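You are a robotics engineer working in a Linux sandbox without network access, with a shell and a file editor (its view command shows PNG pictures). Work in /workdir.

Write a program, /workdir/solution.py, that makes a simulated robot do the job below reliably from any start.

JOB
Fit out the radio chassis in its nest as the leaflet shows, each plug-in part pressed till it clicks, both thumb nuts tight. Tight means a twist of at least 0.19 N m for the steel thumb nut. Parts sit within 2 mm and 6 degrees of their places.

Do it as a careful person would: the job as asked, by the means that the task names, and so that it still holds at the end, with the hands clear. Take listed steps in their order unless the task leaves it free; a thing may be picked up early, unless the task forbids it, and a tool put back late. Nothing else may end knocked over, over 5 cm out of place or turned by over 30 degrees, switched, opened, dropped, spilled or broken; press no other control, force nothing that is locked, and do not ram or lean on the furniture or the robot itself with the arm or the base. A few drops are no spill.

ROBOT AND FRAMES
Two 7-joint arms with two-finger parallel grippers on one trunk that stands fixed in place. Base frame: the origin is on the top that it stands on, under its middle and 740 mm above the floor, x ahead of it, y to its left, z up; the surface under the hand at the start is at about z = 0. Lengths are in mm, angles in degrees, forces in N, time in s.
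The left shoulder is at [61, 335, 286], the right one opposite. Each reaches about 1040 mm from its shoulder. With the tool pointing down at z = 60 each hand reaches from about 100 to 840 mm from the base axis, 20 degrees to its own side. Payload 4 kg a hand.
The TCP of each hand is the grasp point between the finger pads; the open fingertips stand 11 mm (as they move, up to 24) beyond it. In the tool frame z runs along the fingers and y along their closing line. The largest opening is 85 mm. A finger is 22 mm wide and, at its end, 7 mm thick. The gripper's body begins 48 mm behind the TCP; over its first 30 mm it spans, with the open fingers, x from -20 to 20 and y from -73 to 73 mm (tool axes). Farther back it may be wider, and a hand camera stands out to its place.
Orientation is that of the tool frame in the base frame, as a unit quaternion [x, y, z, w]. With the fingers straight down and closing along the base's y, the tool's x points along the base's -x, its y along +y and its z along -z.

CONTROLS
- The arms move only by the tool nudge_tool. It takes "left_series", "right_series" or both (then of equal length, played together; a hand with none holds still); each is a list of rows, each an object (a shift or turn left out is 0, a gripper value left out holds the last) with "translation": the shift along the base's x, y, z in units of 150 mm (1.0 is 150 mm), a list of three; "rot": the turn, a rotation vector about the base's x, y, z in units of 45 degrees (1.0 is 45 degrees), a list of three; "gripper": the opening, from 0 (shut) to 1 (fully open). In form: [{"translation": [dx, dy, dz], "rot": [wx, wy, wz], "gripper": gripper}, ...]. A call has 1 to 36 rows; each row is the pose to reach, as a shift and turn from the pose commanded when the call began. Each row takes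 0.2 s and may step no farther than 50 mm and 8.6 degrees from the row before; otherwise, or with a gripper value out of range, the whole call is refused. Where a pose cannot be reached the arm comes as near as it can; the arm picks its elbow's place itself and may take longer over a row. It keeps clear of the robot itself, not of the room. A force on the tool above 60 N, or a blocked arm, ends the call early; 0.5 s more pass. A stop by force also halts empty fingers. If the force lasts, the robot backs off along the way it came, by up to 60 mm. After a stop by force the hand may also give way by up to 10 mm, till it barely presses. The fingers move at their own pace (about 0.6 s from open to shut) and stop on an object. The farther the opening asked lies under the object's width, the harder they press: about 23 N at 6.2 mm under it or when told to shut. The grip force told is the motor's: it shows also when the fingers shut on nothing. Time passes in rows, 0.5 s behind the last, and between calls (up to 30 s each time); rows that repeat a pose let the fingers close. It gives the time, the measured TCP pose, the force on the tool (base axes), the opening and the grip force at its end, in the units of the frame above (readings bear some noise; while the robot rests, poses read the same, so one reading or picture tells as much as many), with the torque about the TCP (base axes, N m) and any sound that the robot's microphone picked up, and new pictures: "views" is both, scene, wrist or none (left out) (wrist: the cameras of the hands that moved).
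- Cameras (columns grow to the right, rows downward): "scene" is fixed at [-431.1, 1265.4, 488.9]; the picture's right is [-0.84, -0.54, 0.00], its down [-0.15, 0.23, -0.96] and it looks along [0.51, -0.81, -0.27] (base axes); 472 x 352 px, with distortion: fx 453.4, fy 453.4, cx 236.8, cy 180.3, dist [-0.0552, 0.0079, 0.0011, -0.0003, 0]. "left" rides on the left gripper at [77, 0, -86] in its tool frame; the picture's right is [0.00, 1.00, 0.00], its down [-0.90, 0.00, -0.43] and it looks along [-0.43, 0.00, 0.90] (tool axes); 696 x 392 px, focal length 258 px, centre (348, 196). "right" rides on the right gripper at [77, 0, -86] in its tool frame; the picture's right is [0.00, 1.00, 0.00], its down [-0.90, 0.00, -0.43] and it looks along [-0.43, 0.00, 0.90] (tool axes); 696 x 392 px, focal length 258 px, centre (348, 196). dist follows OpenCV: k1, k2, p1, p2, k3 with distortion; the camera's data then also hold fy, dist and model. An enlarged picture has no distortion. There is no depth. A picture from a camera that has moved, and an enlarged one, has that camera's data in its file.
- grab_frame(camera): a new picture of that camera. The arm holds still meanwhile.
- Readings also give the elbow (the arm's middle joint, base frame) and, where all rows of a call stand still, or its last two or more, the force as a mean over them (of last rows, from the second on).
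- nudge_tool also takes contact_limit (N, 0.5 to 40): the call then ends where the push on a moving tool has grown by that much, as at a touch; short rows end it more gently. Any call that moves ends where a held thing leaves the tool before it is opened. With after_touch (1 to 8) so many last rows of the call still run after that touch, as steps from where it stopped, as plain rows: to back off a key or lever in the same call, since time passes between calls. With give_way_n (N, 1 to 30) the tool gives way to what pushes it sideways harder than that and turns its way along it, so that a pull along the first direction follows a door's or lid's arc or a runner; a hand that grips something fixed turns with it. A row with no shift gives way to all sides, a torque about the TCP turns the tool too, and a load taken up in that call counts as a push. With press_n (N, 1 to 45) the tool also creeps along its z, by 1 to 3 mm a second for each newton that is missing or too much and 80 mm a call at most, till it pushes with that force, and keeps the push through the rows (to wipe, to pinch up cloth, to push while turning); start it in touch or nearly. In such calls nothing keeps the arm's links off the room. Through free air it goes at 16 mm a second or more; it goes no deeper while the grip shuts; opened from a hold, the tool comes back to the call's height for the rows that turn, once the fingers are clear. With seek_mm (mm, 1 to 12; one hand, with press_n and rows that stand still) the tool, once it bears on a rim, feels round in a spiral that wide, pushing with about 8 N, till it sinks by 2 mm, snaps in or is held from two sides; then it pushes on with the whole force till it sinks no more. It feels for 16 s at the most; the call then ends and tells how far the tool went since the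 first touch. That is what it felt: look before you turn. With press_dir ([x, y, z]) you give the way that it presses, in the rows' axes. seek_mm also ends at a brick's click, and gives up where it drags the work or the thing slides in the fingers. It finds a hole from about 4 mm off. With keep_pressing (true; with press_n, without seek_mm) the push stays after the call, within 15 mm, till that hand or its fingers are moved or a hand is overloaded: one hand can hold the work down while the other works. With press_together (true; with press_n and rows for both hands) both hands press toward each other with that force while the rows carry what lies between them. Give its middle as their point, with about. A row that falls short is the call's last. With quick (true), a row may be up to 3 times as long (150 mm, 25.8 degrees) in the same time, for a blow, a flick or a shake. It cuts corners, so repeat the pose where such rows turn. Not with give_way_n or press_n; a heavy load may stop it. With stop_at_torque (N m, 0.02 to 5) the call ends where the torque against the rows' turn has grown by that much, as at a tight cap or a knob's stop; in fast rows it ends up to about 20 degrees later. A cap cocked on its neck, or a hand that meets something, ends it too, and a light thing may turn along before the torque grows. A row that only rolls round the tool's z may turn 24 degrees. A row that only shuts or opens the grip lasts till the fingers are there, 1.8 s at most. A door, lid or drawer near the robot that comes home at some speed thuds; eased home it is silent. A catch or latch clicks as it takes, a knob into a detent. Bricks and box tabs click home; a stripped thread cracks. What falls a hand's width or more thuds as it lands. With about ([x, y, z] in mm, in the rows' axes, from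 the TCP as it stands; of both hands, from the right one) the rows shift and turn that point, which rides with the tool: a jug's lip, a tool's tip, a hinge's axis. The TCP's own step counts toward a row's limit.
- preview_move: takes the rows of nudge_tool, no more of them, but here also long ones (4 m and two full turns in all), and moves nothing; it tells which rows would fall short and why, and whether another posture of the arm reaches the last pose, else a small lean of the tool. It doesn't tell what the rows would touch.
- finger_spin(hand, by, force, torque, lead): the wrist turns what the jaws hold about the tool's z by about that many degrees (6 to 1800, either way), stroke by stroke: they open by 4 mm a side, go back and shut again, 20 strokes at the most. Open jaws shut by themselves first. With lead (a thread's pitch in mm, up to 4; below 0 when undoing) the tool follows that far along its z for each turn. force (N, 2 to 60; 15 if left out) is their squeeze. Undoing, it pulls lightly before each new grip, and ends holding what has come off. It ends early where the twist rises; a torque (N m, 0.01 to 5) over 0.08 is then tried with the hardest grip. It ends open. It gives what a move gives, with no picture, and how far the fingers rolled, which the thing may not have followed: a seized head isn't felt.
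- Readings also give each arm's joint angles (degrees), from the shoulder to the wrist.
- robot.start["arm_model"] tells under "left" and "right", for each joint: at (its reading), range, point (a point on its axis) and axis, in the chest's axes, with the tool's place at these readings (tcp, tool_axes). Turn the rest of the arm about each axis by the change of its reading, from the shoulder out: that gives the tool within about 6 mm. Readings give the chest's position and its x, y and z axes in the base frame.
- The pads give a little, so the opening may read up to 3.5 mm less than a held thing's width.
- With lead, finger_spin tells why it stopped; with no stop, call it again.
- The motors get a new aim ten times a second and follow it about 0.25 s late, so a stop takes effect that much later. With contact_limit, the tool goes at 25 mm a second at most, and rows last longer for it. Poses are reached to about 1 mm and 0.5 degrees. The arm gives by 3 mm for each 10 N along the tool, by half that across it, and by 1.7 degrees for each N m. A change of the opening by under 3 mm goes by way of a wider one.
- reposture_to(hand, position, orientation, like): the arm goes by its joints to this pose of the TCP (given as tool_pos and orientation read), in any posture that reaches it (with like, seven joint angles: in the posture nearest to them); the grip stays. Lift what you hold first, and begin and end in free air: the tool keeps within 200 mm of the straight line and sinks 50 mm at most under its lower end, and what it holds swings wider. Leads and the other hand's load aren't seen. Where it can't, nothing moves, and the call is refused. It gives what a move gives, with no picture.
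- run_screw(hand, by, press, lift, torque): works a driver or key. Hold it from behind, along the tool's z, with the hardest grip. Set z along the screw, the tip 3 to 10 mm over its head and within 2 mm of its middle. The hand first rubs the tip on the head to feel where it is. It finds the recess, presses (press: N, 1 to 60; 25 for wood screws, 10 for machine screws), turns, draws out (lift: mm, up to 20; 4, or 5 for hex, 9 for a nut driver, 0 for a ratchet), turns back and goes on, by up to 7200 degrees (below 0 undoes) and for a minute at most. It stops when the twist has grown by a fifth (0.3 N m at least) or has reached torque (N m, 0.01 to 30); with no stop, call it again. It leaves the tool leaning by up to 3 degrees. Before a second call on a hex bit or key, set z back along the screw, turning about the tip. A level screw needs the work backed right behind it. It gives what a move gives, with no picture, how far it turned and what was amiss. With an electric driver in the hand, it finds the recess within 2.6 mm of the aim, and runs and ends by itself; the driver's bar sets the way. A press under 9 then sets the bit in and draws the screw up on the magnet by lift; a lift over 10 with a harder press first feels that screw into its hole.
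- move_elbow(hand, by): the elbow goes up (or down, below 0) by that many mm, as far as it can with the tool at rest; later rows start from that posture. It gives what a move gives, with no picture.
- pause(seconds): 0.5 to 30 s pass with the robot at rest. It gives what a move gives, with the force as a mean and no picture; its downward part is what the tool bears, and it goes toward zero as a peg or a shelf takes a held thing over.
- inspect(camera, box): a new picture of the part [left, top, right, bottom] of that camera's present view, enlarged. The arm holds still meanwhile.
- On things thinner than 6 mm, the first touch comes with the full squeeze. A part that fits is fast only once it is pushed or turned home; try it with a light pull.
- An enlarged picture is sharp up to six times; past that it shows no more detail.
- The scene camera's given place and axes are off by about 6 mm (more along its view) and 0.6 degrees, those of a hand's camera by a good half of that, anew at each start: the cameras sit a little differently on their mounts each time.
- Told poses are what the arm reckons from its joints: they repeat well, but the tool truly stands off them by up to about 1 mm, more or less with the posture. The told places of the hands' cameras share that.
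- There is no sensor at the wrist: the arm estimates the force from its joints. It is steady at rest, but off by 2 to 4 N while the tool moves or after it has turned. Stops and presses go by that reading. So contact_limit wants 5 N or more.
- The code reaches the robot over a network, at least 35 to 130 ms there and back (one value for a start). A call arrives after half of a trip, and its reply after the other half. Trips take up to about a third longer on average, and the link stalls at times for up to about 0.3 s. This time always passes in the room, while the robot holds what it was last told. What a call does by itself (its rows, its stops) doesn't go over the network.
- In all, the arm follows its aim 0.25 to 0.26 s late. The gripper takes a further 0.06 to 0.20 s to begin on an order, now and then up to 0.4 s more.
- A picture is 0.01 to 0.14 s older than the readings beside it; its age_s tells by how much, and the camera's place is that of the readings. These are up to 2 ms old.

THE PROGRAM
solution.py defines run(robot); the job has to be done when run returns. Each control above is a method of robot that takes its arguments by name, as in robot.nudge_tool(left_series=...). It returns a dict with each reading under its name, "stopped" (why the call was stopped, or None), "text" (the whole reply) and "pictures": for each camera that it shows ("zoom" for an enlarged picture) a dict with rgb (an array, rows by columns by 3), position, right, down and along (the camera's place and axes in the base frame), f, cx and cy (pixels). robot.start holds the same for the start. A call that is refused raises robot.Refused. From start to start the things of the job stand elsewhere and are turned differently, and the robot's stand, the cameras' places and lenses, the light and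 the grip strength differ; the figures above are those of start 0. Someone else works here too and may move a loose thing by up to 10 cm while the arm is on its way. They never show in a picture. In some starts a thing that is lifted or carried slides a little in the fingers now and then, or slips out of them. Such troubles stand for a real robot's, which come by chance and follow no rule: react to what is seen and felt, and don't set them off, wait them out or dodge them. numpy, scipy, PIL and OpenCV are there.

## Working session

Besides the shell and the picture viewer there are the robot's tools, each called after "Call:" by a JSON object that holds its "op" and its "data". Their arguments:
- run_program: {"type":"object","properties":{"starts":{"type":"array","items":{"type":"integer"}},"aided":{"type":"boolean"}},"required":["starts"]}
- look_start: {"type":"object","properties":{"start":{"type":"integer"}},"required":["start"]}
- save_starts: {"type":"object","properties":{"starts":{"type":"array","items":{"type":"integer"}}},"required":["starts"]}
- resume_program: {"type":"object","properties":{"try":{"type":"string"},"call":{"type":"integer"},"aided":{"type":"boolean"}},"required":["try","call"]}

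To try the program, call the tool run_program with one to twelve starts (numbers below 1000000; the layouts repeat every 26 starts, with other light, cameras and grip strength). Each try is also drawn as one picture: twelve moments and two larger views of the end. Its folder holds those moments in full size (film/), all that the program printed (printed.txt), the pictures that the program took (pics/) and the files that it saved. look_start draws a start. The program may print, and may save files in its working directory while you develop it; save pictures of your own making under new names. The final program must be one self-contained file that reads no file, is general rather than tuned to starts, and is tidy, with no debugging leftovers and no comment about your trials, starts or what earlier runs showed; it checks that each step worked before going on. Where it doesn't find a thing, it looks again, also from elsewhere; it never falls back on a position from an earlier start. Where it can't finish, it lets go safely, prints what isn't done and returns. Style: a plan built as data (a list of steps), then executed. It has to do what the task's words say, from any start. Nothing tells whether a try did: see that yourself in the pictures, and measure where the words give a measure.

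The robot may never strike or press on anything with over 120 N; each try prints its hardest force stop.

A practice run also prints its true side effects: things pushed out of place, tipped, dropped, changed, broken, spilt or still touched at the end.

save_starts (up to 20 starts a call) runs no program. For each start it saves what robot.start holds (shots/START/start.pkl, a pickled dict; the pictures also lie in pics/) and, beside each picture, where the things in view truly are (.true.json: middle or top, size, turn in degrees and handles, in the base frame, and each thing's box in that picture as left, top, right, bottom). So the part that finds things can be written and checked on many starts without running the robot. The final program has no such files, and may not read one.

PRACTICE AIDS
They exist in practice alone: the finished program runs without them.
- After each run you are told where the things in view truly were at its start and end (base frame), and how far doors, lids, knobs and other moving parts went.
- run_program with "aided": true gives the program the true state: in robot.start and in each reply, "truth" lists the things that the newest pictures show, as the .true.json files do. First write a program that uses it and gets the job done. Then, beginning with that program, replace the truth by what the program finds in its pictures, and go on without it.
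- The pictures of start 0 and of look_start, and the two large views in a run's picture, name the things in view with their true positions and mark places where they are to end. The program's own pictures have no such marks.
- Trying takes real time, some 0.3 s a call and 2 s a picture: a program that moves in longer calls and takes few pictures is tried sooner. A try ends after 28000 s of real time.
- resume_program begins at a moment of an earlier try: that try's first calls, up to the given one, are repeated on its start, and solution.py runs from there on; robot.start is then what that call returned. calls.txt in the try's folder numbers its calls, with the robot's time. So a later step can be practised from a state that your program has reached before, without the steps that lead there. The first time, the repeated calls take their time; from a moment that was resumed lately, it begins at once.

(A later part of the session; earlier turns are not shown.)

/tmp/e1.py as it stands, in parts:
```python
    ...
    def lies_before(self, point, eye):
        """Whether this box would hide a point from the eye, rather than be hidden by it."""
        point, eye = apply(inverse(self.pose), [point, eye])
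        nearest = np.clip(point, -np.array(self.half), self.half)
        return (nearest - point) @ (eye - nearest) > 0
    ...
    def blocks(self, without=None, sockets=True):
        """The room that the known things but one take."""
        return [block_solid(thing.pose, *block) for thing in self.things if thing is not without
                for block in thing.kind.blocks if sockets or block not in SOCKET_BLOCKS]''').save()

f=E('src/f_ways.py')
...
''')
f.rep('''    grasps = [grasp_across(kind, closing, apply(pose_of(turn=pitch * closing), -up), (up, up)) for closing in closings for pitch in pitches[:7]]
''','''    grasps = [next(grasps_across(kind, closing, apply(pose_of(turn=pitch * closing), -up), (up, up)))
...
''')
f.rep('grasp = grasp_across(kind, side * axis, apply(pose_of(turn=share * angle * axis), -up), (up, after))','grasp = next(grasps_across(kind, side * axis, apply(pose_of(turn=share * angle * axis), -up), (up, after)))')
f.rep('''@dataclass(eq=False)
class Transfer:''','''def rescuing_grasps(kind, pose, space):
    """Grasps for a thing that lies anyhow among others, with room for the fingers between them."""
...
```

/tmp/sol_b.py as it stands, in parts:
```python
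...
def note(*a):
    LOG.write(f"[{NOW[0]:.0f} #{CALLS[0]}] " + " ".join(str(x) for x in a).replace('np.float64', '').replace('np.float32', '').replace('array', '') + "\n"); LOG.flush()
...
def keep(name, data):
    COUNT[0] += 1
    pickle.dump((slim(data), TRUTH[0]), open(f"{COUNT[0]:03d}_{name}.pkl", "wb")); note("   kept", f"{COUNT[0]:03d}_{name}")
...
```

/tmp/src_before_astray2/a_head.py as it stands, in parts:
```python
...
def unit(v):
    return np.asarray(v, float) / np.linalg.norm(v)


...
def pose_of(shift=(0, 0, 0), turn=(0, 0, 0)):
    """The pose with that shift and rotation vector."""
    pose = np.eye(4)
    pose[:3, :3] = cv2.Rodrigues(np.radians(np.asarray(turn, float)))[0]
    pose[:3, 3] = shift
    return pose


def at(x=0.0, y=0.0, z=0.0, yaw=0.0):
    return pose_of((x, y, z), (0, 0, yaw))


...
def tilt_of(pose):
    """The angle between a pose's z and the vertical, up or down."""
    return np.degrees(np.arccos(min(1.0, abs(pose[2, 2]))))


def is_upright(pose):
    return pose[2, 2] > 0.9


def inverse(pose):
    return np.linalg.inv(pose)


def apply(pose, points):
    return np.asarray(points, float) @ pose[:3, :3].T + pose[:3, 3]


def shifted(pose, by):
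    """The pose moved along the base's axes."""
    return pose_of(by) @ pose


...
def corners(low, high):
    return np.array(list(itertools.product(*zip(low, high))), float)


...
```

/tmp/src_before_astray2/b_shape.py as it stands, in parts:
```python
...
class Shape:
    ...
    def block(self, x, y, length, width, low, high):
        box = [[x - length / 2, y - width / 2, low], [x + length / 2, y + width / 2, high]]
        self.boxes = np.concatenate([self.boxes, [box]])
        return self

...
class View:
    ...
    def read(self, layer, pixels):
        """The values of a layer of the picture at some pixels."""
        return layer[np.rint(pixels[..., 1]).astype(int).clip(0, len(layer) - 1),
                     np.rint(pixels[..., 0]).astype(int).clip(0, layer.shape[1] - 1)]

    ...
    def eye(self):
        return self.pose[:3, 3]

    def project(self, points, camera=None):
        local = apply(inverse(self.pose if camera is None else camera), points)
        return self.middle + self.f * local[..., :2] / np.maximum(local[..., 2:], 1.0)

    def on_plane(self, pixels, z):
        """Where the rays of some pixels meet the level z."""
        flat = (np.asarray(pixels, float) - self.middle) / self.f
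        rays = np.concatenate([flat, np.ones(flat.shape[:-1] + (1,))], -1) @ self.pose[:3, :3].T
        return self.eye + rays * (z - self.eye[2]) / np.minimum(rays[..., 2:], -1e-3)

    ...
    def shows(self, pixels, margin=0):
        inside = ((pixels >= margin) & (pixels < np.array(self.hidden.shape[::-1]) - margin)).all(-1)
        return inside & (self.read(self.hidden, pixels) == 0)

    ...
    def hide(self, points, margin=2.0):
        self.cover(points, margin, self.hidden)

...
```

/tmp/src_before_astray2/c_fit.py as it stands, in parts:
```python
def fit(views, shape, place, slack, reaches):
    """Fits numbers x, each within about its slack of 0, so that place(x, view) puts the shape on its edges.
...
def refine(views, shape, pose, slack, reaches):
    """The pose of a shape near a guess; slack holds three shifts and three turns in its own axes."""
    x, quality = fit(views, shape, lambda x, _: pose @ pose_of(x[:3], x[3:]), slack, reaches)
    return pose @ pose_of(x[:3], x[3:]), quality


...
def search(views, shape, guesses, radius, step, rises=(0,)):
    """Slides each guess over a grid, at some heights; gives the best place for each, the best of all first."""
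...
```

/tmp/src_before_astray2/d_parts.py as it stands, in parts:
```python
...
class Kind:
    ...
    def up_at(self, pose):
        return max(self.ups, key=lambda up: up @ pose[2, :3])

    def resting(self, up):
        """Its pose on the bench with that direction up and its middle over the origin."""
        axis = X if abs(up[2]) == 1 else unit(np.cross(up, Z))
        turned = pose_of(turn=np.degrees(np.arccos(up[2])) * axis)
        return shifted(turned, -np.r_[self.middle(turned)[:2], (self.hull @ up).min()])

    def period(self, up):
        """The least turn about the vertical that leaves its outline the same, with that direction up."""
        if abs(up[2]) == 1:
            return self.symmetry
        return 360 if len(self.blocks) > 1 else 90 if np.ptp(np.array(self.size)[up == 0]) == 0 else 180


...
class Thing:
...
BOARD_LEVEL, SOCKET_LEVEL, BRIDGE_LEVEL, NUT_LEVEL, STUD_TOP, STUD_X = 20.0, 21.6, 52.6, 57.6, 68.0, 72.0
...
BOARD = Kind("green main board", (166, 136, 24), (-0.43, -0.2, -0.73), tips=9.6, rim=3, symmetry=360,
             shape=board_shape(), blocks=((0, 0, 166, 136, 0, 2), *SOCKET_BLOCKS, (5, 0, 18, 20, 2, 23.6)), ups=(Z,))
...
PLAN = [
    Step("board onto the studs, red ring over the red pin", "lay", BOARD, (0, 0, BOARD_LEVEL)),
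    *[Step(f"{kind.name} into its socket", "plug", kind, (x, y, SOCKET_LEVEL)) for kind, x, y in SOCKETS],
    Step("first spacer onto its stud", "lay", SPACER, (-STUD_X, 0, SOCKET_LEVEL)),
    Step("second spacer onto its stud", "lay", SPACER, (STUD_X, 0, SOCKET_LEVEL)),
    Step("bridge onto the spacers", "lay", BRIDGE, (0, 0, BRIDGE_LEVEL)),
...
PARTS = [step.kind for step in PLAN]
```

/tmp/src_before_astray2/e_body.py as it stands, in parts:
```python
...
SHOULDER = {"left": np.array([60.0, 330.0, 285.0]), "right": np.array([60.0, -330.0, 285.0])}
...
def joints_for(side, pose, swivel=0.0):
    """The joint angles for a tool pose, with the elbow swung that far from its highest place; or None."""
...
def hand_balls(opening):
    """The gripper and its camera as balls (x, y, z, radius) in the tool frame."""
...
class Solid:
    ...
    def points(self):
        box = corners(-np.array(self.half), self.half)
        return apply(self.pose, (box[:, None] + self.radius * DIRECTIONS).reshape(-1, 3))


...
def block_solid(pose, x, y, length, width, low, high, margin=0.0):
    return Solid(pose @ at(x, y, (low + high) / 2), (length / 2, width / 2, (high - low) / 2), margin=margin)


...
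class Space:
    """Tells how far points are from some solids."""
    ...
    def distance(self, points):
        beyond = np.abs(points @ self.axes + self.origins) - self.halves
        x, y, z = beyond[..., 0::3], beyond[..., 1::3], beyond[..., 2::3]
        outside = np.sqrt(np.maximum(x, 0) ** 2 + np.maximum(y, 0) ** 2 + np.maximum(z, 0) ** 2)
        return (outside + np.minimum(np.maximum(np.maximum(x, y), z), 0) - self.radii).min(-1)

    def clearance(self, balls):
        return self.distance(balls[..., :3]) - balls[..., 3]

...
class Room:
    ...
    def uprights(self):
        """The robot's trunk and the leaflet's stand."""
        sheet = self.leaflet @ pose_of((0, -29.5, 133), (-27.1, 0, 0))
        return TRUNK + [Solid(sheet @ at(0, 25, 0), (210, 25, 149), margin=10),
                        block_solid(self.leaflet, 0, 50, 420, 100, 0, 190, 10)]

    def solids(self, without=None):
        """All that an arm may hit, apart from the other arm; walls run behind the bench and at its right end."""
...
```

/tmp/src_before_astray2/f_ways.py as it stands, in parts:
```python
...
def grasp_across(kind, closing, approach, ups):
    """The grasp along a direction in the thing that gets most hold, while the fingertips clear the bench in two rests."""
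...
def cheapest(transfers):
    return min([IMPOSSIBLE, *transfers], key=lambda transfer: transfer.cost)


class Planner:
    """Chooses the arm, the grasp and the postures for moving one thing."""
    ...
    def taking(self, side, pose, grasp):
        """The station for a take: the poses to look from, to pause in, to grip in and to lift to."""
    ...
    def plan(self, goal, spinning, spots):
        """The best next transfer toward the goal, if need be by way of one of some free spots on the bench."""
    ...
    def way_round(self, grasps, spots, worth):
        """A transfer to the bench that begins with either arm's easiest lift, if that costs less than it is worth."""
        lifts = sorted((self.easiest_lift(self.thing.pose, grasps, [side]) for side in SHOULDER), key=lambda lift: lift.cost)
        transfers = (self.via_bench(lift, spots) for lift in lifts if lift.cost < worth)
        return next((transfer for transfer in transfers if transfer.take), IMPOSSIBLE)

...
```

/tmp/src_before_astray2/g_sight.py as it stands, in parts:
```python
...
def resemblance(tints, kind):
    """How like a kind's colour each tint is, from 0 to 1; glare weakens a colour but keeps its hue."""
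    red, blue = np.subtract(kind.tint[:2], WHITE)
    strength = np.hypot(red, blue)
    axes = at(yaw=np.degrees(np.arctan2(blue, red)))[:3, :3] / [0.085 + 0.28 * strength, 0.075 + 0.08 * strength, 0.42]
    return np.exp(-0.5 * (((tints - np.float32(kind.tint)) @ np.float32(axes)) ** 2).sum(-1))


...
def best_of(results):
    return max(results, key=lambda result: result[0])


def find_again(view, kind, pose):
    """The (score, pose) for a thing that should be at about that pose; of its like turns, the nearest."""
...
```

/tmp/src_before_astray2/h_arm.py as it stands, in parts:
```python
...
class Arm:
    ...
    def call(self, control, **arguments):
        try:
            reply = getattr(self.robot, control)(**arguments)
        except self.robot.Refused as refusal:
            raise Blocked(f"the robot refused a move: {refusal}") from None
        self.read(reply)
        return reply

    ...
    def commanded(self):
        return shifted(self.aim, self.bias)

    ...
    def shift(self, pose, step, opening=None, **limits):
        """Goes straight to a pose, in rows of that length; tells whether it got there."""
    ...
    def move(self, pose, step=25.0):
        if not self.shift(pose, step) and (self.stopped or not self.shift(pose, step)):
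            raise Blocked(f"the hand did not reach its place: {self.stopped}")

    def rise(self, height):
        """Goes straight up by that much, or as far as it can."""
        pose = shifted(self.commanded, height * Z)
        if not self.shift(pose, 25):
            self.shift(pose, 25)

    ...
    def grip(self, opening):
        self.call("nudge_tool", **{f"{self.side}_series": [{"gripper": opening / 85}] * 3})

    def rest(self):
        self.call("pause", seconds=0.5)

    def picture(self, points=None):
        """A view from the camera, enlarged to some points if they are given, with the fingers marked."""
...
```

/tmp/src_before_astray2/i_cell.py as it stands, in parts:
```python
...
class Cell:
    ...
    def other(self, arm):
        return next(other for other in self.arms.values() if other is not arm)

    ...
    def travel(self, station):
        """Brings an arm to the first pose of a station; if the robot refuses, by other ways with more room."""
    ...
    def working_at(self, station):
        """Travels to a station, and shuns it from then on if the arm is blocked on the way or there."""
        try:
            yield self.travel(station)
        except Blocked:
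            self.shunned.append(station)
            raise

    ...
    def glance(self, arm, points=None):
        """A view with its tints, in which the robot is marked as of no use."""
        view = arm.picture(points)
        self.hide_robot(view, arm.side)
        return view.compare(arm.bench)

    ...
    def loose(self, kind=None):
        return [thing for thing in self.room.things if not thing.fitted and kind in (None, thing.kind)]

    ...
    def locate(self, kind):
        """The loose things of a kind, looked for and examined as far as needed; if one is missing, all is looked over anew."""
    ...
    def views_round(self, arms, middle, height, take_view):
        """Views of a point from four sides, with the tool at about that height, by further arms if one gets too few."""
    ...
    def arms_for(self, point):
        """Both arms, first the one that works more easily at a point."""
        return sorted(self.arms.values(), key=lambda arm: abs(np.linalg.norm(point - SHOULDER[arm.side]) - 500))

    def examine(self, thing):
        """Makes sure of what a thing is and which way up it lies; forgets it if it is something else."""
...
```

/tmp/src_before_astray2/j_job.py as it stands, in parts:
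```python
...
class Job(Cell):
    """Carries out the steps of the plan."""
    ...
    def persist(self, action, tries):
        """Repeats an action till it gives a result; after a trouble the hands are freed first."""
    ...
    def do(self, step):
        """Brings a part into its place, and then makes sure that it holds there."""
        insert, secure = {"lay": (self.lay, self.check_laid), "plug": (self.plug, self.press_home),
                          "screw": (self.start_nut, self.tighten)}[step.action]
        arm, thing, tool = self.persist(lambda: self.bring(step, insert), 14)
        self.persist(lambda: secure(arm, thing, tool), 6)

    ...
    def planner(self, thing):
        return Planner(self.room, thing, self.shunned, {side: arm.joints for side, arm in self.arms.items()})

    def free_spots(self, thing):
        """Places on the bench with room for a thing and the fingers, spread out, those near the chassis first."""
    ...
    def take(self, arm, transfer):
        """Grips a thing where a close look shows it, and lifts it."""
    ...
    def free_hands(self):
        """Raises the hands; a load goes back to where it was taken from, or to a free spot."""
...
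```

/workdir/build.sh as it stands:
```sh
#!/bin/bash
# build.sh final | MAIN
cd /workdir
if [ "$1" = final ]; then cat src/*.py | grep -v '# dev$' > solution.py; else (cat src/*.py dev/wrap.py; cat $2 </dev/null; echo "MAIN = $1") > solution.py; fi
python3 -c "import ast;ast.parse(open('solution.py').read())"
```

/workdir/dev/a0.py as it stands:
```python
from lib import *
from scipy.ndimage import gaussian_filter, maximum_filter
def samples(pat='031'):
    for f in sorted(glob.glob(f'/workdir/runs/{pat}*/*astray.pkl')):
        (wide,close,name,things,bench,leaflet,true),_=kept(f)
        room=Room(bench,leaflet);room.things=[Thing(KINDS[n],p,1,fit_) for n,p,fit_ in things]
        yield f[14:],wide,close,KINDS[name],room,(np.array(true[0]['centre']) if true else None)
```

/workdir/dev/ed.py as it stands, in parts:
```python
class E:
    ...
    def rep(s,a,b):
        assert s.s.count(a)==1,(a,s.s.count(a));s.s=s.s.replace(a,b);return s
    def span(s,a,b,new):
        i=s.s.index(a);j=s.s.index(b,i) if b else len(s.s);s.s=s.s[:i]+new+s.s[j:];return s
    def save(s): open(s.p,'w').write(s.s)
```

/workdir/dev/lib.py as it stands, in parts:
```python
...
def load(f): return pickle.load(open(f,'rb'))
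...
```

```bash
cd /workdir; python3 - <<'EOF'
s=open('/tmp/e1.py').read()
i=s.index("f.rep('''    grasps = [grasp_across(kind, closing");j=s.index("f.rep('grasp = grasp_across(kind, side")
s=s[:i]+s[j:]
i=s.index("f.rep('''@dataclass(eq=False)\nclass Transfer")
s=s[:i]+'''
f.rep("""def shifting_grasps(kind, up):""",\'\'\'def level_grasps(kind, up, pitches):
    """For each closing line and pitch, the grasps with which a thing can be put down with that direction up."""
    closings = [s * axis for axis in ((X,) if kind.round else (X, Y, Z)) for s in (1, -1) if axis @ up == 0]
    return [grasps_across(kind, closing, apply(pose_of(turn=pitch * closing), -up), (up, up)) for closing in closings for pitch in pitches]


def shifting_grasps(kind, up):\'\'\')
f.span("    closings = [s * axis for axis in ((X,) if kind.round else (X, Y, Z)) for s in (1, -1) if axis @ up == 0]\\n    grasps = [grasp_across","    return [replace(grasp, price=grasp.price + 0.3",
"    grasps = map(next, level_grasps(kind, up, pitches[:7]))\\n")
f.rep("""@dataclass(eq=False)
class Transfer:""",\'\'\'def rescuing_grasps(kind, pose, space):
    """Grasps for a thing that lies anyhow among others, with room for the fingers between them."""
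    up, grasps = kind.up_at(pose), []
    for options in level_grasps(kind, up, (0, 15, -15, 30, -30, 45, -45)):
        firm = list(itertools.takewhile(lambda grasp: grasp.price < 12, options))[::3]
        for spin, play in itertools.product(range(0, 180, 30) if kind.period(up) == 30 else [0], (12, 8, 5)):
            spun = (replace(grasp, pose=at(yaw=spin) @ grasp.pose, play=play) for grasp in firm)
            for grasp in spun:
                tool = pose @ grasp.pose
                if tilt_of(tool) > 50 or abs(tool[2, 1]) > 0.6:
                    break
                if space.distance(apply(tool, finger_points(grasp.width, grasp.width + play))).min() > 0.8:
                    tilts = tilt_of(tool) + tilt_of(kind.resting(up) @ grasp.pose)
                    grasps.append(replace(grasp, price=3 * grasp.price + 0.1 * (12 - play) ** 2 + 0.2 * tilts + 10 * abs(tool[2, 1])))
                    break
    return grasps


def way_in(tool):
    """The pose from which the open fingers go down on both sides of a thing."""
    return shifted(tool, 22 * unit(Z - tool[:3, 1] * tool[2, 1]))


@dataclass(eq=False)
class Transfer:\'\'\')
f.rep("[look, shifted(tool, 22 * Z), tool, lifted], grasp.width + 12)","[look, way_in(tool), tool, lifted], grasp.width + grasp.play)")
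f.rep("""        up = kind.up_at(pose)
        best = self.next_lift""","""        if self.thing.astray and len(kind.ups) > 1:
            return self.way_round(rescuing_grasps(kind, pose, self.space), spots, np.inf)
        up = kind.up_at(pose)
        best = self.next_lift""")
f.rep("if pose[2, 2] < -0.9 else [pose]","if pose[2, 2] < -0.9 and not self.thing.astray else [pose]")
f.save()

g=E('src/g_sight.py')
g.rep("""def bench_layer(view, bench):""",\'\'\'def novelty(view, earlier):
    """Where a view shows a colour that the nearest of some earlier views did not have about that place."""
    if not earlier:
        return True
    before = min(earlier, key=lambda other: np.linalg.norm(other.eye - view.eye))
    pixels = before.project(view.on_plane(view.pixels(), BOARD_LEVEL))
    low, high = (before.read(spread(before.tints, np.ones((5, 5))), pixels) for spread in (cv2.erode, cv2.dilate))
    return ~before.shows(pixels) | (np.maximum(low - view.tints, view.tints - high) > [0.06, 0.06, 0.12]).any(-1)


def stray_places(views, earlier, kind, middle, space):
    """Points in the free room round a place at which all views show a kind's colour anew, the likeliest first."""
    line = np.arange(-150, 151, 3.0)
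    grid = np.stack(np.meshgrid(middle[0] + line, middle[1] + line, np.arange(1.5, 86, 3.0), indexing="ij"), -1)
    signs = []
    for view in views:
        pixels, alike = view.project(grid), (resemblance(view.tints, kind) > 0.1) & ~view.bare & novelty(view, earlier)
        signs.append(np.where(view.shows(pixels), view.read(alike, pixels), 0.6))
    agreed = np.mean(signs, 0) ** 3 * (np.max(signs, 0) == 1)
    agreed[agreed > 0.1] *= space.distance(grid[agreed > 0.1]) > 1.5
    density = gaussian_filter(agreed * (agreed > 0.1), np.median(kind.size) / 9, mode="constant")
    peaks = (density == maximum_filter(density, (5, 5, 60))) & (density > 0.04)
    return grid[peaks][np.argsort(-density[peaks])]


def judge_astray(views, kind, guess, reach, space):
    """The (score, pose) for a thing that lies anyhow near a guess: by its edges, its colour and the room that is free for it."""
    def place(x, _=None):
        return at(*kind.middle(guess)) @ pose_of(x[:3], x[3:]) @ shifted(guess, -kind.middle(guess))

    reaches = [r for r in (12, 8, 5, 3, 3, 2, 2, 1.4, 1, 0.6) if r <= reach]
    x, quality = fit(views, kind.fallen_shape or kind.shape, place, (4, 4, 6, 15, 15, 10), reaches)
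    pose = place(x)
    if kind.round:
        pose = pose @ at(yaw=np.degrees(np.arctan2(pose[2, 1], pose[2, 0])) - 90)
    body = block_solid(pose, *max(kind.blocks, key=lambda block: block[2] * block[3]))
    inner = apply(body.pose, np.array(list(itertools.product((-0.66, -0.22, 0.22, 0.66), repeat=3))) * body.half)
    pixels = [view.project(inner) for view in views]
    tints = np.vstack([view.read(view.tints, spots[view.shows(spots)]) for view, spots in zip(views, pixels)])
    alike = (resemblance(tints, kind) > 0.1).sum() / max(20, len(tints))
    return quality * np.sqrt(alike) * (space.distance(inner) > -1).mean() ** 2, pose


def study_astray(views, kind, near, space):
    """The best (score, pose) for a thing that lies anyhow at about a point, by views from several sides."""
    size = max(kind.size)
    step = max(2, size / 22)
    leans = [np.eye(4)] + [pose_of(turn=min(22, 2000 / size) * at(yaw=yaw)[:3, 0]) for yaw in range(0, 360, 60)]
    turns = [lean @ at(yaw=yaw) @ kind.resting(up) for up in kind.ups if up[2] > -1 or len(kind.blocks) > 1 for lean in leans
             for yaw in ([0] if kind.period(up) == 30 else np.arange(0, kind.period(up), min(15, 2000 / size)))]
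    guesses = [shifted(turn, near - kind.middle(turn)) for turn in turns]
    guesses = search(views, kind.fallen_shape or kind.shape, guesses, 4 * step, step, np.arange(-16, 5, 4))
    return best_of(judge_astray(views, kind, guess, 2.1 * step, space) for guess in guesses[:16])


def bench_layer(view, bench):\'\'\').save()

c=E('src/i_cell.py')
c.rep("""        self.last_place = None      # where a thing was last lost
""","""        self.last_place = None      # where a thing was last lost
        self.chassis = None
        self.chassis_views = []     # how the chassis looked with nothing but the board in it
""")
c.span("    def locate(self, kind):","            if all([self.examine(thing)",\'\'\'    def locate(self, kind):
        """The loose things of a kind, looked for and examined as far as needed; one that has gone astray comes first."""
        thorough = False
        for _ in range(8):
            if not self.survey([part for part in PARTS if part is kind], self.last_place) and not thorough:
                thorough = True
                if not self.seek_astray(kind):
                    self.mistaken, self.room.things = [], [thing for thing in self.room.things if thing.fitted]
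                    self.survey(PARTS)
\'\'\')
c.rep("""        return self.loose(kind)

    def survey""","""        return [thing for thing in self.loose(kind) if thing.astray] or self.loose(kind)

    def survey""")
c.rep("""    def calibrate(self, arm, chassis):""",\'\'\'    def views_over(self, middle):
        """Views from all round of the room over a place on the bench that is as large as the chassis with its nest."""
        frame = middle * [1, 1, 0] + corners((-140, -140, 0), (140, 140, 65))
        return self.views_round(self.arms_for(middle), frame.mean(0), 170, lambda arm: self.glance(arm, frame))

    def seek_astray(self, kind):
        """Looks for a thing in the chassis, and among the things where one was last lost; tells whether it is found."""
        middles, space = [self.chassis.pose[:3, 3]], Space(self.room.solids()[:1] + self.room.blocks(sockets=False))
        if self.last_place is not None and np.linalg.norm((self.last_place - middles[0])[:2]) > 100:
            middles.append(self.last_place)
        for middle in middles:
            views = self.views_over(middle)
            places = stray_places(views, self.chassis_views, kind, middle, space) if views else []
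            keep("wide", (views, self.chassis_views, kind.name, middle, [(t.kind.name, t.pose, t.fitted) for t in self.room.things], self.room.bench, self.room.leaflet))  # dev
            for place in places[:4]:
                close = self.views_round(self.arms_for(place), place, place[2] + 75, lambda arm: self.peer(arm, place, max(kind.size) / 2 + 14))
                score, pose = study_astray(close, kind, place, space) if len(close) > 1 else (0.0, None)
                note("ASTRAY", kind.name, place, score, pose is not None and (kind.middle(pose), kind.up_at(pose), tilt_of(pose)))  # dev
                keep("close", (close, kind.name, place, pose))  # dev
                if score > 0.5:
                    self.room.things.append(Thing(kind, pose, astray=True))
                    return True
        return False

    def peer(self, arm, point, radius):
        """A close view of a point, in which the known things that stand before it are marked as of no use."""
        view = self.glance(arm, point + radius * corners(-np.ones(3), np.ones(3)))
        for solid in self.room.blocks():
            if solid.lies_before(point, view.eye):
                view.hide(solid.points(), 0.5)
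        return view

    def calibrate(self, arm, chassis):\'\'\').save()

j=E('src/j_job.py')
j.rep("""        self.chassis = None
""","")
j.rep("""        self.persist(lambda: secure(arm, thing, tool), 6)
""","""        self.persist(lambda: secure(arm, thing, tool), 6)
        if step.kind is BOARD:
            self.chassis_views = self.views_over(self.chassis.pose[:3, 3])
""")
j.rep("""        arm.grip(grasp.width + 12)
        view""","""        arm.grip(grasp.width + grasp.play)
        view""")
j.rep("""        score, pose = find_again(view, kind, thing.pose)
""","""        if thing.astray:
            pose, score = refine([view], kind.fallen_shape or kind.shape, thing.pose, (0.7, 0.7, 0.7, 1, 1, 1), (2, 1.4, 1, 0.6))
        else:
            score, pose = find_again(view, kind, thing.pose)
""")
j.rep("arm.move(shifted(tool, 22 * Z))","arm.move(way_in(tool))")
j.rep("max(arm.opening + 6, grasp.width + 12)","max(arm.opening + 6, grasp.width + grasp.play)")
j.rep("""        if tilt_of(tool) > 12:
            arm.rise(22)
""","""        if thing.astray or tilt_of(tool) > 12:
            arm.rise(50 if thing.astray else 22)
""")
j.rep("        thing.pose, thing.fitted = pose, fitted\\n","        thing.pose, thing.fitted, thing.astray = pose, fitted, False\\n")
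j.rep("if not is_upright(thing.pose) or height > 1.5:","if thing.astray or not is_upright(thing.pose) or height > 1.5:")
j.rep("for rest in [thing.pose, *rests]]","for rest in (rests if thing.astray else [thing.pose, *rests])]")
j.save()
'''
open('/tmp/e1.py','w').write(s)
EOF
python3 /tmp/e1.py && ./build.sh plain_run && diff <(cat /tmp/src_before_astray2/*.py) <(cat src/*.py) | grep -c '^[<>]'
```

```text
202
```

```bash
cd /workdir/dev; cat > a6.py <<'EOF'
from a0 import *
def job(a):
    k,(f,wide,close,kind,room,c)=a
    if not close: return None
    t=time.time();rng=np.random.default_rng(k)
    near=c+rng.uniform([-5,-5,2],[5,5,12])*(3 if kind is BOARD else 1)*[1,1,.3 if kind is BOARD else 1]
    for v in close:
        for s in room.blocks():
            if s.lies_before(near,v.eye): v.hide(s.points(),0.5)
    s,p=study_astray(close,kind,near,Space(room.solids()[:1]+room.blocks(sockets=False)))
    t1=time.time()-t
    th=Thing(kind,p,astray=True);room.things.append(th)
    G=rescuing_grasps(kind,p,Space(room.solids(without=th))) if len(kind.ups)>1 else []
    t2=time.time()-t-t1
    ch=room.things[0].pose
    step=[s for s in PLAN if s.kind is kind][-1]
    cells=apply(room.bench,[(x,y,0) for x in range(-320,321,80) for y in range(-520,521,80)])
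    cells=cells[Space(room.solids(without=th)[1:]).distance(cells+5*Z)>50]
    spots=sorted(cells,key=lambda c:np.linalg.norm(c-ch[:3,3]))[:20]
    T=Planner(room,th,[],{s:np.array([0,20,0,70,0,90,0.]) for s in SHOULDER}).plan(ch@at(*step.place),step.action=='screw',spots)
    print(f[4:16],kind.name[:14].ljust(14),'s %.2f'%s,'off',(kind.middle(p)-c).round(1),'up',kind.up_at(p),'lean',round(np.degrees(np.arccos(min(1,kind.up_at(p)@p[2,:3])))),'z',c[2],'grasps',len(G),round(min([g.price for g in G]+[99])),'cost %.0f'%T.cost,T.take and (T.grasp.play,T.grasp.width,round(tilt_of(T.take.poses[0])),round(tilt_of(T.leave.poses[0]))),'t %.0f %.0f %.0f'%(t1,t2,time.time()-t-t1-t2),flush=True)
if __name__=='__main__':
    from multiprocessing import Pool
    S=list(enumerate(samples()))
    def J(i): return job(S[i])
    with Pool(2) as P: P.map(J,range(len(S)),1)
EOF
OMP_NUM_THREADS=1 OPENBLAS_NUM_THREADS=1 timeout 560 python3 a6.py
```

```text
start182/036 silver tuner   s 0.73 off [-0.5 -0.3 -0.6] up [0. 0. 1.] lean 0 z 37.0 grasps 84 5 cost 19 (12, np.float64(42.0), 0, 0) t 9 2 2
start182/034 yellow phone c s 0.82 off [-1.  -0.7 -0.2] up [0. 0. 1.] lean 1 z 34.0 grasps 84 4 cost 12 (12, np.float64(22.0), 1, 0) t 9 4 4
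start183/033 silver tuner   s 0.71 off [ 0.   0.5 -0.2] up [0. 1. 0.] lean 18 z 33.0 grasps 36 9 cost 22 (12, np.float64(42.0), 18, 0) t 13 6 7
start182/039 blue wireless  s 0.83 off [-0.8 -0.4 -0.4] up [0. 0. 1.] lean 0 z 37.0 grasps 72 5 cost 12 (12, np.float64(28.0), 0, 0) t 12 19 21
start183/035 blue wireless  s 0.60 off [0.6 0.8 0.1] up [0. 1. 0.] lean 15 z 32.0 grasps 44 10 cost 24 (12, np.float64(28.0), 1, 15) t 14 9 7
start184/042 gold shield ca s 0.66 off [-0.4  0.3  0.1] up [1. 0. 0.] lean 1 z 13.0 grasps 84 4 cost 20 (12, np.float64(22.0), 1, 0) t 11 1 3
start184/045 black heat sin s 0.35 off [-2.5 -1.   3.3] up [0. 1. 0.] lean 1 z 42.0 grasps 84 4 cost 16 (12, np.float64(40.0), 1, 0) t 11 1 2
start183/037 gold shield ca s 0.69 off [ 0.3  0.5 -0.2] up [0. 1. 0.] lean 0 z 33.0 grasps 42 4 cost 17 (12, np.float64(26.0), 0, 0) t 13 15 16
start185/044 orange relay   s 0.55 off [ 0.3 -1.2 -0.5] up [0. 1. 0.] lean 0 z 8.0 grasps 42 8 cost 18 (12, np.float64(22.0), 0, 0) t 8 9 10
start186/056 orange relay   s 0.77 off [ 0.3 -0.2 -0.4] up [0. 0. 1.] lean 0 z 33.0 grasps 42 4 cost 14 (12, np.float64(15.0), 0, 0) t 9 14 13
start186/058 green blade fu s 0.57 off [ 0.5 -0.6 -0.9] up [1. 0. 0.] lean 0 z 32.0 grasps 84 3 cost 25 (12, np.float64(19.0), 0, 0) t 13 7 8
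start187/061 green blade fu s 0.69 off [-1.4 -1.1 -1. ] up [1. 0. 0.] lean 0 z 32.0 grasps 70 3 cost 21 (12, np.float64(19.0), 0, 0) t 12 6 7
start187/063 red blade fuse s 0.61 off [ 0.7 -0.6 -0.4] up [0. 1. 0.] lean 1 z 3.0 grasps 84 5 cost 24 (12, np.float64(19.0), 1, 0) t 11 1 2
start188/070 white spacer   s 0.87 off [-0.5  0.5  0.7] up [0. 1. 0.] lean 0 z 6.0 grasps 42 4 cost 19 (12, np.float64(14.0), 0, 0) t 5 0 1
start187/065 white spacer   s 0.88 off [-0.8 -1.  -0.6] up [0. 0. 1.] lean 0 z 60.0 grasps 252 5 cost 11 (12, np.float64(14.0), 0, 0) t 5 3 3
start189/056 white spacer   s 0.85 off [-0.5  1.  -0.1] up [0. 1. 0.] lean 0 z 59.0 grasps 42 4 cost 17 (12, np.float64(14.0), 0, 0) t 5 0 1
start192/037 green main boa s 0.86 off [0.4 0.3 0.8] up [0. 0. 1.] lean 12 z 26.0 grasps 0 99 cost inf None t 17 0 0
start193/027 brown power co s 0.76 off [ 0.6  0.2 -0.4] up [0. 0. 1.] lean 0 z 34.0 grasps 84 4 cost 10 (12, np.float64(34.0), 0, 0) t 12 5 5
start193/029 grey speaker c s 0.71 off [-0.2 -0.6 -0.6] up [0. 1. 0.] lean 12 z 33.0 grasps 72 8 cost 21 (12, np.float64(28.0), 12, 0) t 11 1 1
start193/031 yellow phone c s 0.86 off [-0.3 -1.  -1.2] up [0. 0. 1.] lean 14 z 37.0 grasps 72 11 cost 20 (12, np.float64(22.0), 14, 0) t 11 10 10
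start188/072 white spacer   s 0.63 off [ 0.9 -0.3 -0.6] up [0. 0. 1.] lean 0 z 38.0 grasps 130 8 cost 26 (12, np.float64(14.0), 0, 0) t 5 68 72
```

```bash
cd /workdir/dev; sed -i 's/options))\[::3\]/options))[::5]/' ../src/f_ways.py; cat > a7.py <<'EOF'
from a0 import *
P=load('/tmp/poses.pkl')
for f,wide,close,kind,room,c in samples('031_start192'):
    p=P[f];th=Thing(kind,p,astray=True);room.things.append(th);ch=room.things[0].pose
    print((inverse(ch)@p).round(2), ch[:3,3])
    pl=Planner(room,th,[],{s:np.array([0,20,0,70,0,90,0.]) for s in SHOULDER})
    T=pl.plan(ch@at(0,0,BOARD_LEVEL),False,[])
    print(len(pl.fittings),T.cost)
    for price,side,goal,grasps,leaves in pl.fittings:
        for turn,g in grasps.items():
            tool=p@g.pose
            J=[joints_for(side,q) for q in (tool@at(z=-75),tool)]
            print(price,side,turn,bool(leaves[turn]),bool(pl.taking(side,p,g)),[j is not None for j in J], pl.space.clearance(np.c_[apply(tool,hand_balls(32)[:,:3]),hand_balls(32)[:,3]]).min().round(1))
EOF
python3 a7.py
```

```text
[[   1.     -0.      0.    -31.27]
 [   0.      0.98   -0.21 -121.83]
 [   0.      0.21    0.98   15.06]
 [   0.      0.      0.      1.  ]] [192.75   9.89   0.  ]
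14 inf
0.0 left 0 True False [True, True] -22.4
0.0 left 180 True False [True, True] -22.4
0.0 right 0 True False [True, True] -22.4
0.0 right 180 True False [True, True] -22.4
5.76 left 0 True False [True, True] -30.1
5.76 left 180 True False [True, True] -24.3
5.76 right 0 True False [True, True] -30.1
5.76 right 180 True False [True, True] -24.3
5.76 left 0 True False [True, True] -16.7
5.76 left 180 True False [True, True] -30.1
5.76 right 0 True False [True, True] -16.7
5.76 right 180 True False [True, True] -30.1
16.64 left 0 True False [True, True] -35.4
16.64 left 180 True False [False, False] -11.3
16.64 right 0 True False [True, True] -35.4
16.64 right 180 True False [True, True] -11.3
16.64 left 0 True False [False, False] -9.6
16.64 left 180 True False [True, True] -35.4
16.64 right 0 True False [True, True] -9.6
16.64 right 180 True False [True, True] -35.4
32.64 left 0 True False [True, True] -36.3
32.64 left 180 False False [False, False] -5.5
32.64 right 0 False False [False, False] -36.3
32.64 right 180 True False [True, True] -5.5
32.64 left 0 False False [False, False] -5.5
32.64 left 180 True False [True, True] -36.3
32.64 right 0 True False [True, True] -5.5
32.64 right 180 False False [False, False] -36.3
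```

```bash
cd /workdir/dev; cat >> a7.py <<'EOF'
    print(p[:3,3]);tool=p@pl.fittings[0][3][0].pose;B=np.c_[apply(tool,hand_balls(32)[:,:3]),hand_balls(32)[:,3]]
    for k,s in enumerate(room.solids(without=th)):
        d=Space([s]).clearance(B)
        if d.min()<0: print(k,s.pose[:3,3],s.half,d.min(),hand_balls(32)[d.argmin()])
EOF
python3 a7.py | tail -5
```

```text
32.64 right 180 False False [False, False] -36.3
[70.94 41.26 15.06]
7 [0. 0. 0.] (0, 0, 36) -18.344895394186473 [ -6.   -38.   -28.88  10.  ]
8 [-5.  0. 97.] (75, 28, 10) -22.359935010164705 [  0.   0. -95.  50.]
10 [-85.   0. 415.] (0, 0, 323) -15.383478924604844 [  0.   0. -95.  50.]
```

```bash
cd /workdir; cat > dev/drop_recover.py <<'EOF'
import os
CAP = 6000
def let_slip(job, step, rng):
    """dev: take the part and let it fall over the chassis"""
    goal = job.chassis.pose @ at(*step.place)
    transfer = cheapest(job.planner(t).plan(goal, step.action == "screw", job.free_spots(t)) for t in job.locate(step.kind))
    if not transfer.final: return False
    with job.working_at(transfer.take) as arm: job.take(arm, transfer)
    job.travel(transfer.leave)
    spot = apply(job.chassis.pose, np.r_[rng.uniform([-90, -75], [90, 75]) * (0.3 if step.kind.size[0] > 100 else 1), 0])
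    if rng.random() < 0.35: spot = arm.pose[:3, 3] + rng.normal(0, 6, 3)
    v = at(yaw=rng.uniform(0, 360))[:3, 0] * rng.uniform(0, 10)
    space = Space(job.room.uprights())
    if space.distance(np.array([spot * [1, 1, 0] + z * Z for z in (100, 200, 300)])).min() < 110: spot, v = arm.pose[:3, 3], 0.3 * v
    arm.shift(shifted(arm.commanded, (spot - arm.commanded[:3, 3]) * [1, 1, 0] - 2 * v), 25)
    rows = [{"translation": (v * k / 150).tolist()} for k in (1, 2, 3, 4, 4, 4)]
    rows[1]["gripper"] = (arm.opening + 10) / 85
    arm.call("nudge_tool", **{arm.side + "_series": rows}); arm.rest(); arm.aim = arm.reading
    arm.grip(0); job.free_hands(); arm.picture()
    note("DROPPED", step.kind.name, job.last_place, [(t['centre'], apply(inverse(job.chassis.pose), t['centre']).round()) for t in TRUTH[0] if t['name'] == step.kind.name])
    return True

def drop_recover(robot):
    index = int(re.search(r'start(\d+)', os.getcwd()).group(1))
    rng = np.random.default_rng(index)
    job = Job(robot); job.persist(job.prepare, 3); good = bad = 0
    for k, step in enumerate(PLAN):
        dropped = False
        if (k + index) % 4 == 0:
            try: dropped = let_slip(job, step, rng)
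            except (Trouble, Failure) as e: note('skip', e); job.free_hands()
        try:
            job.do(step); good += dropped
            if dropped: note('RECOVERED', step.kind.name)
        except Failure as e:
            note('FAILED', step.kind.name, e); print('failed', step.title, e); bad += 1; job.free_hands()
            if k == 0 or k > 11 or bad > 1: break
    print('recovered', good, 'failed', bad)
EOF
./build.sh drop_recover dev/drop_recover.py
```

```text
(no output)
```

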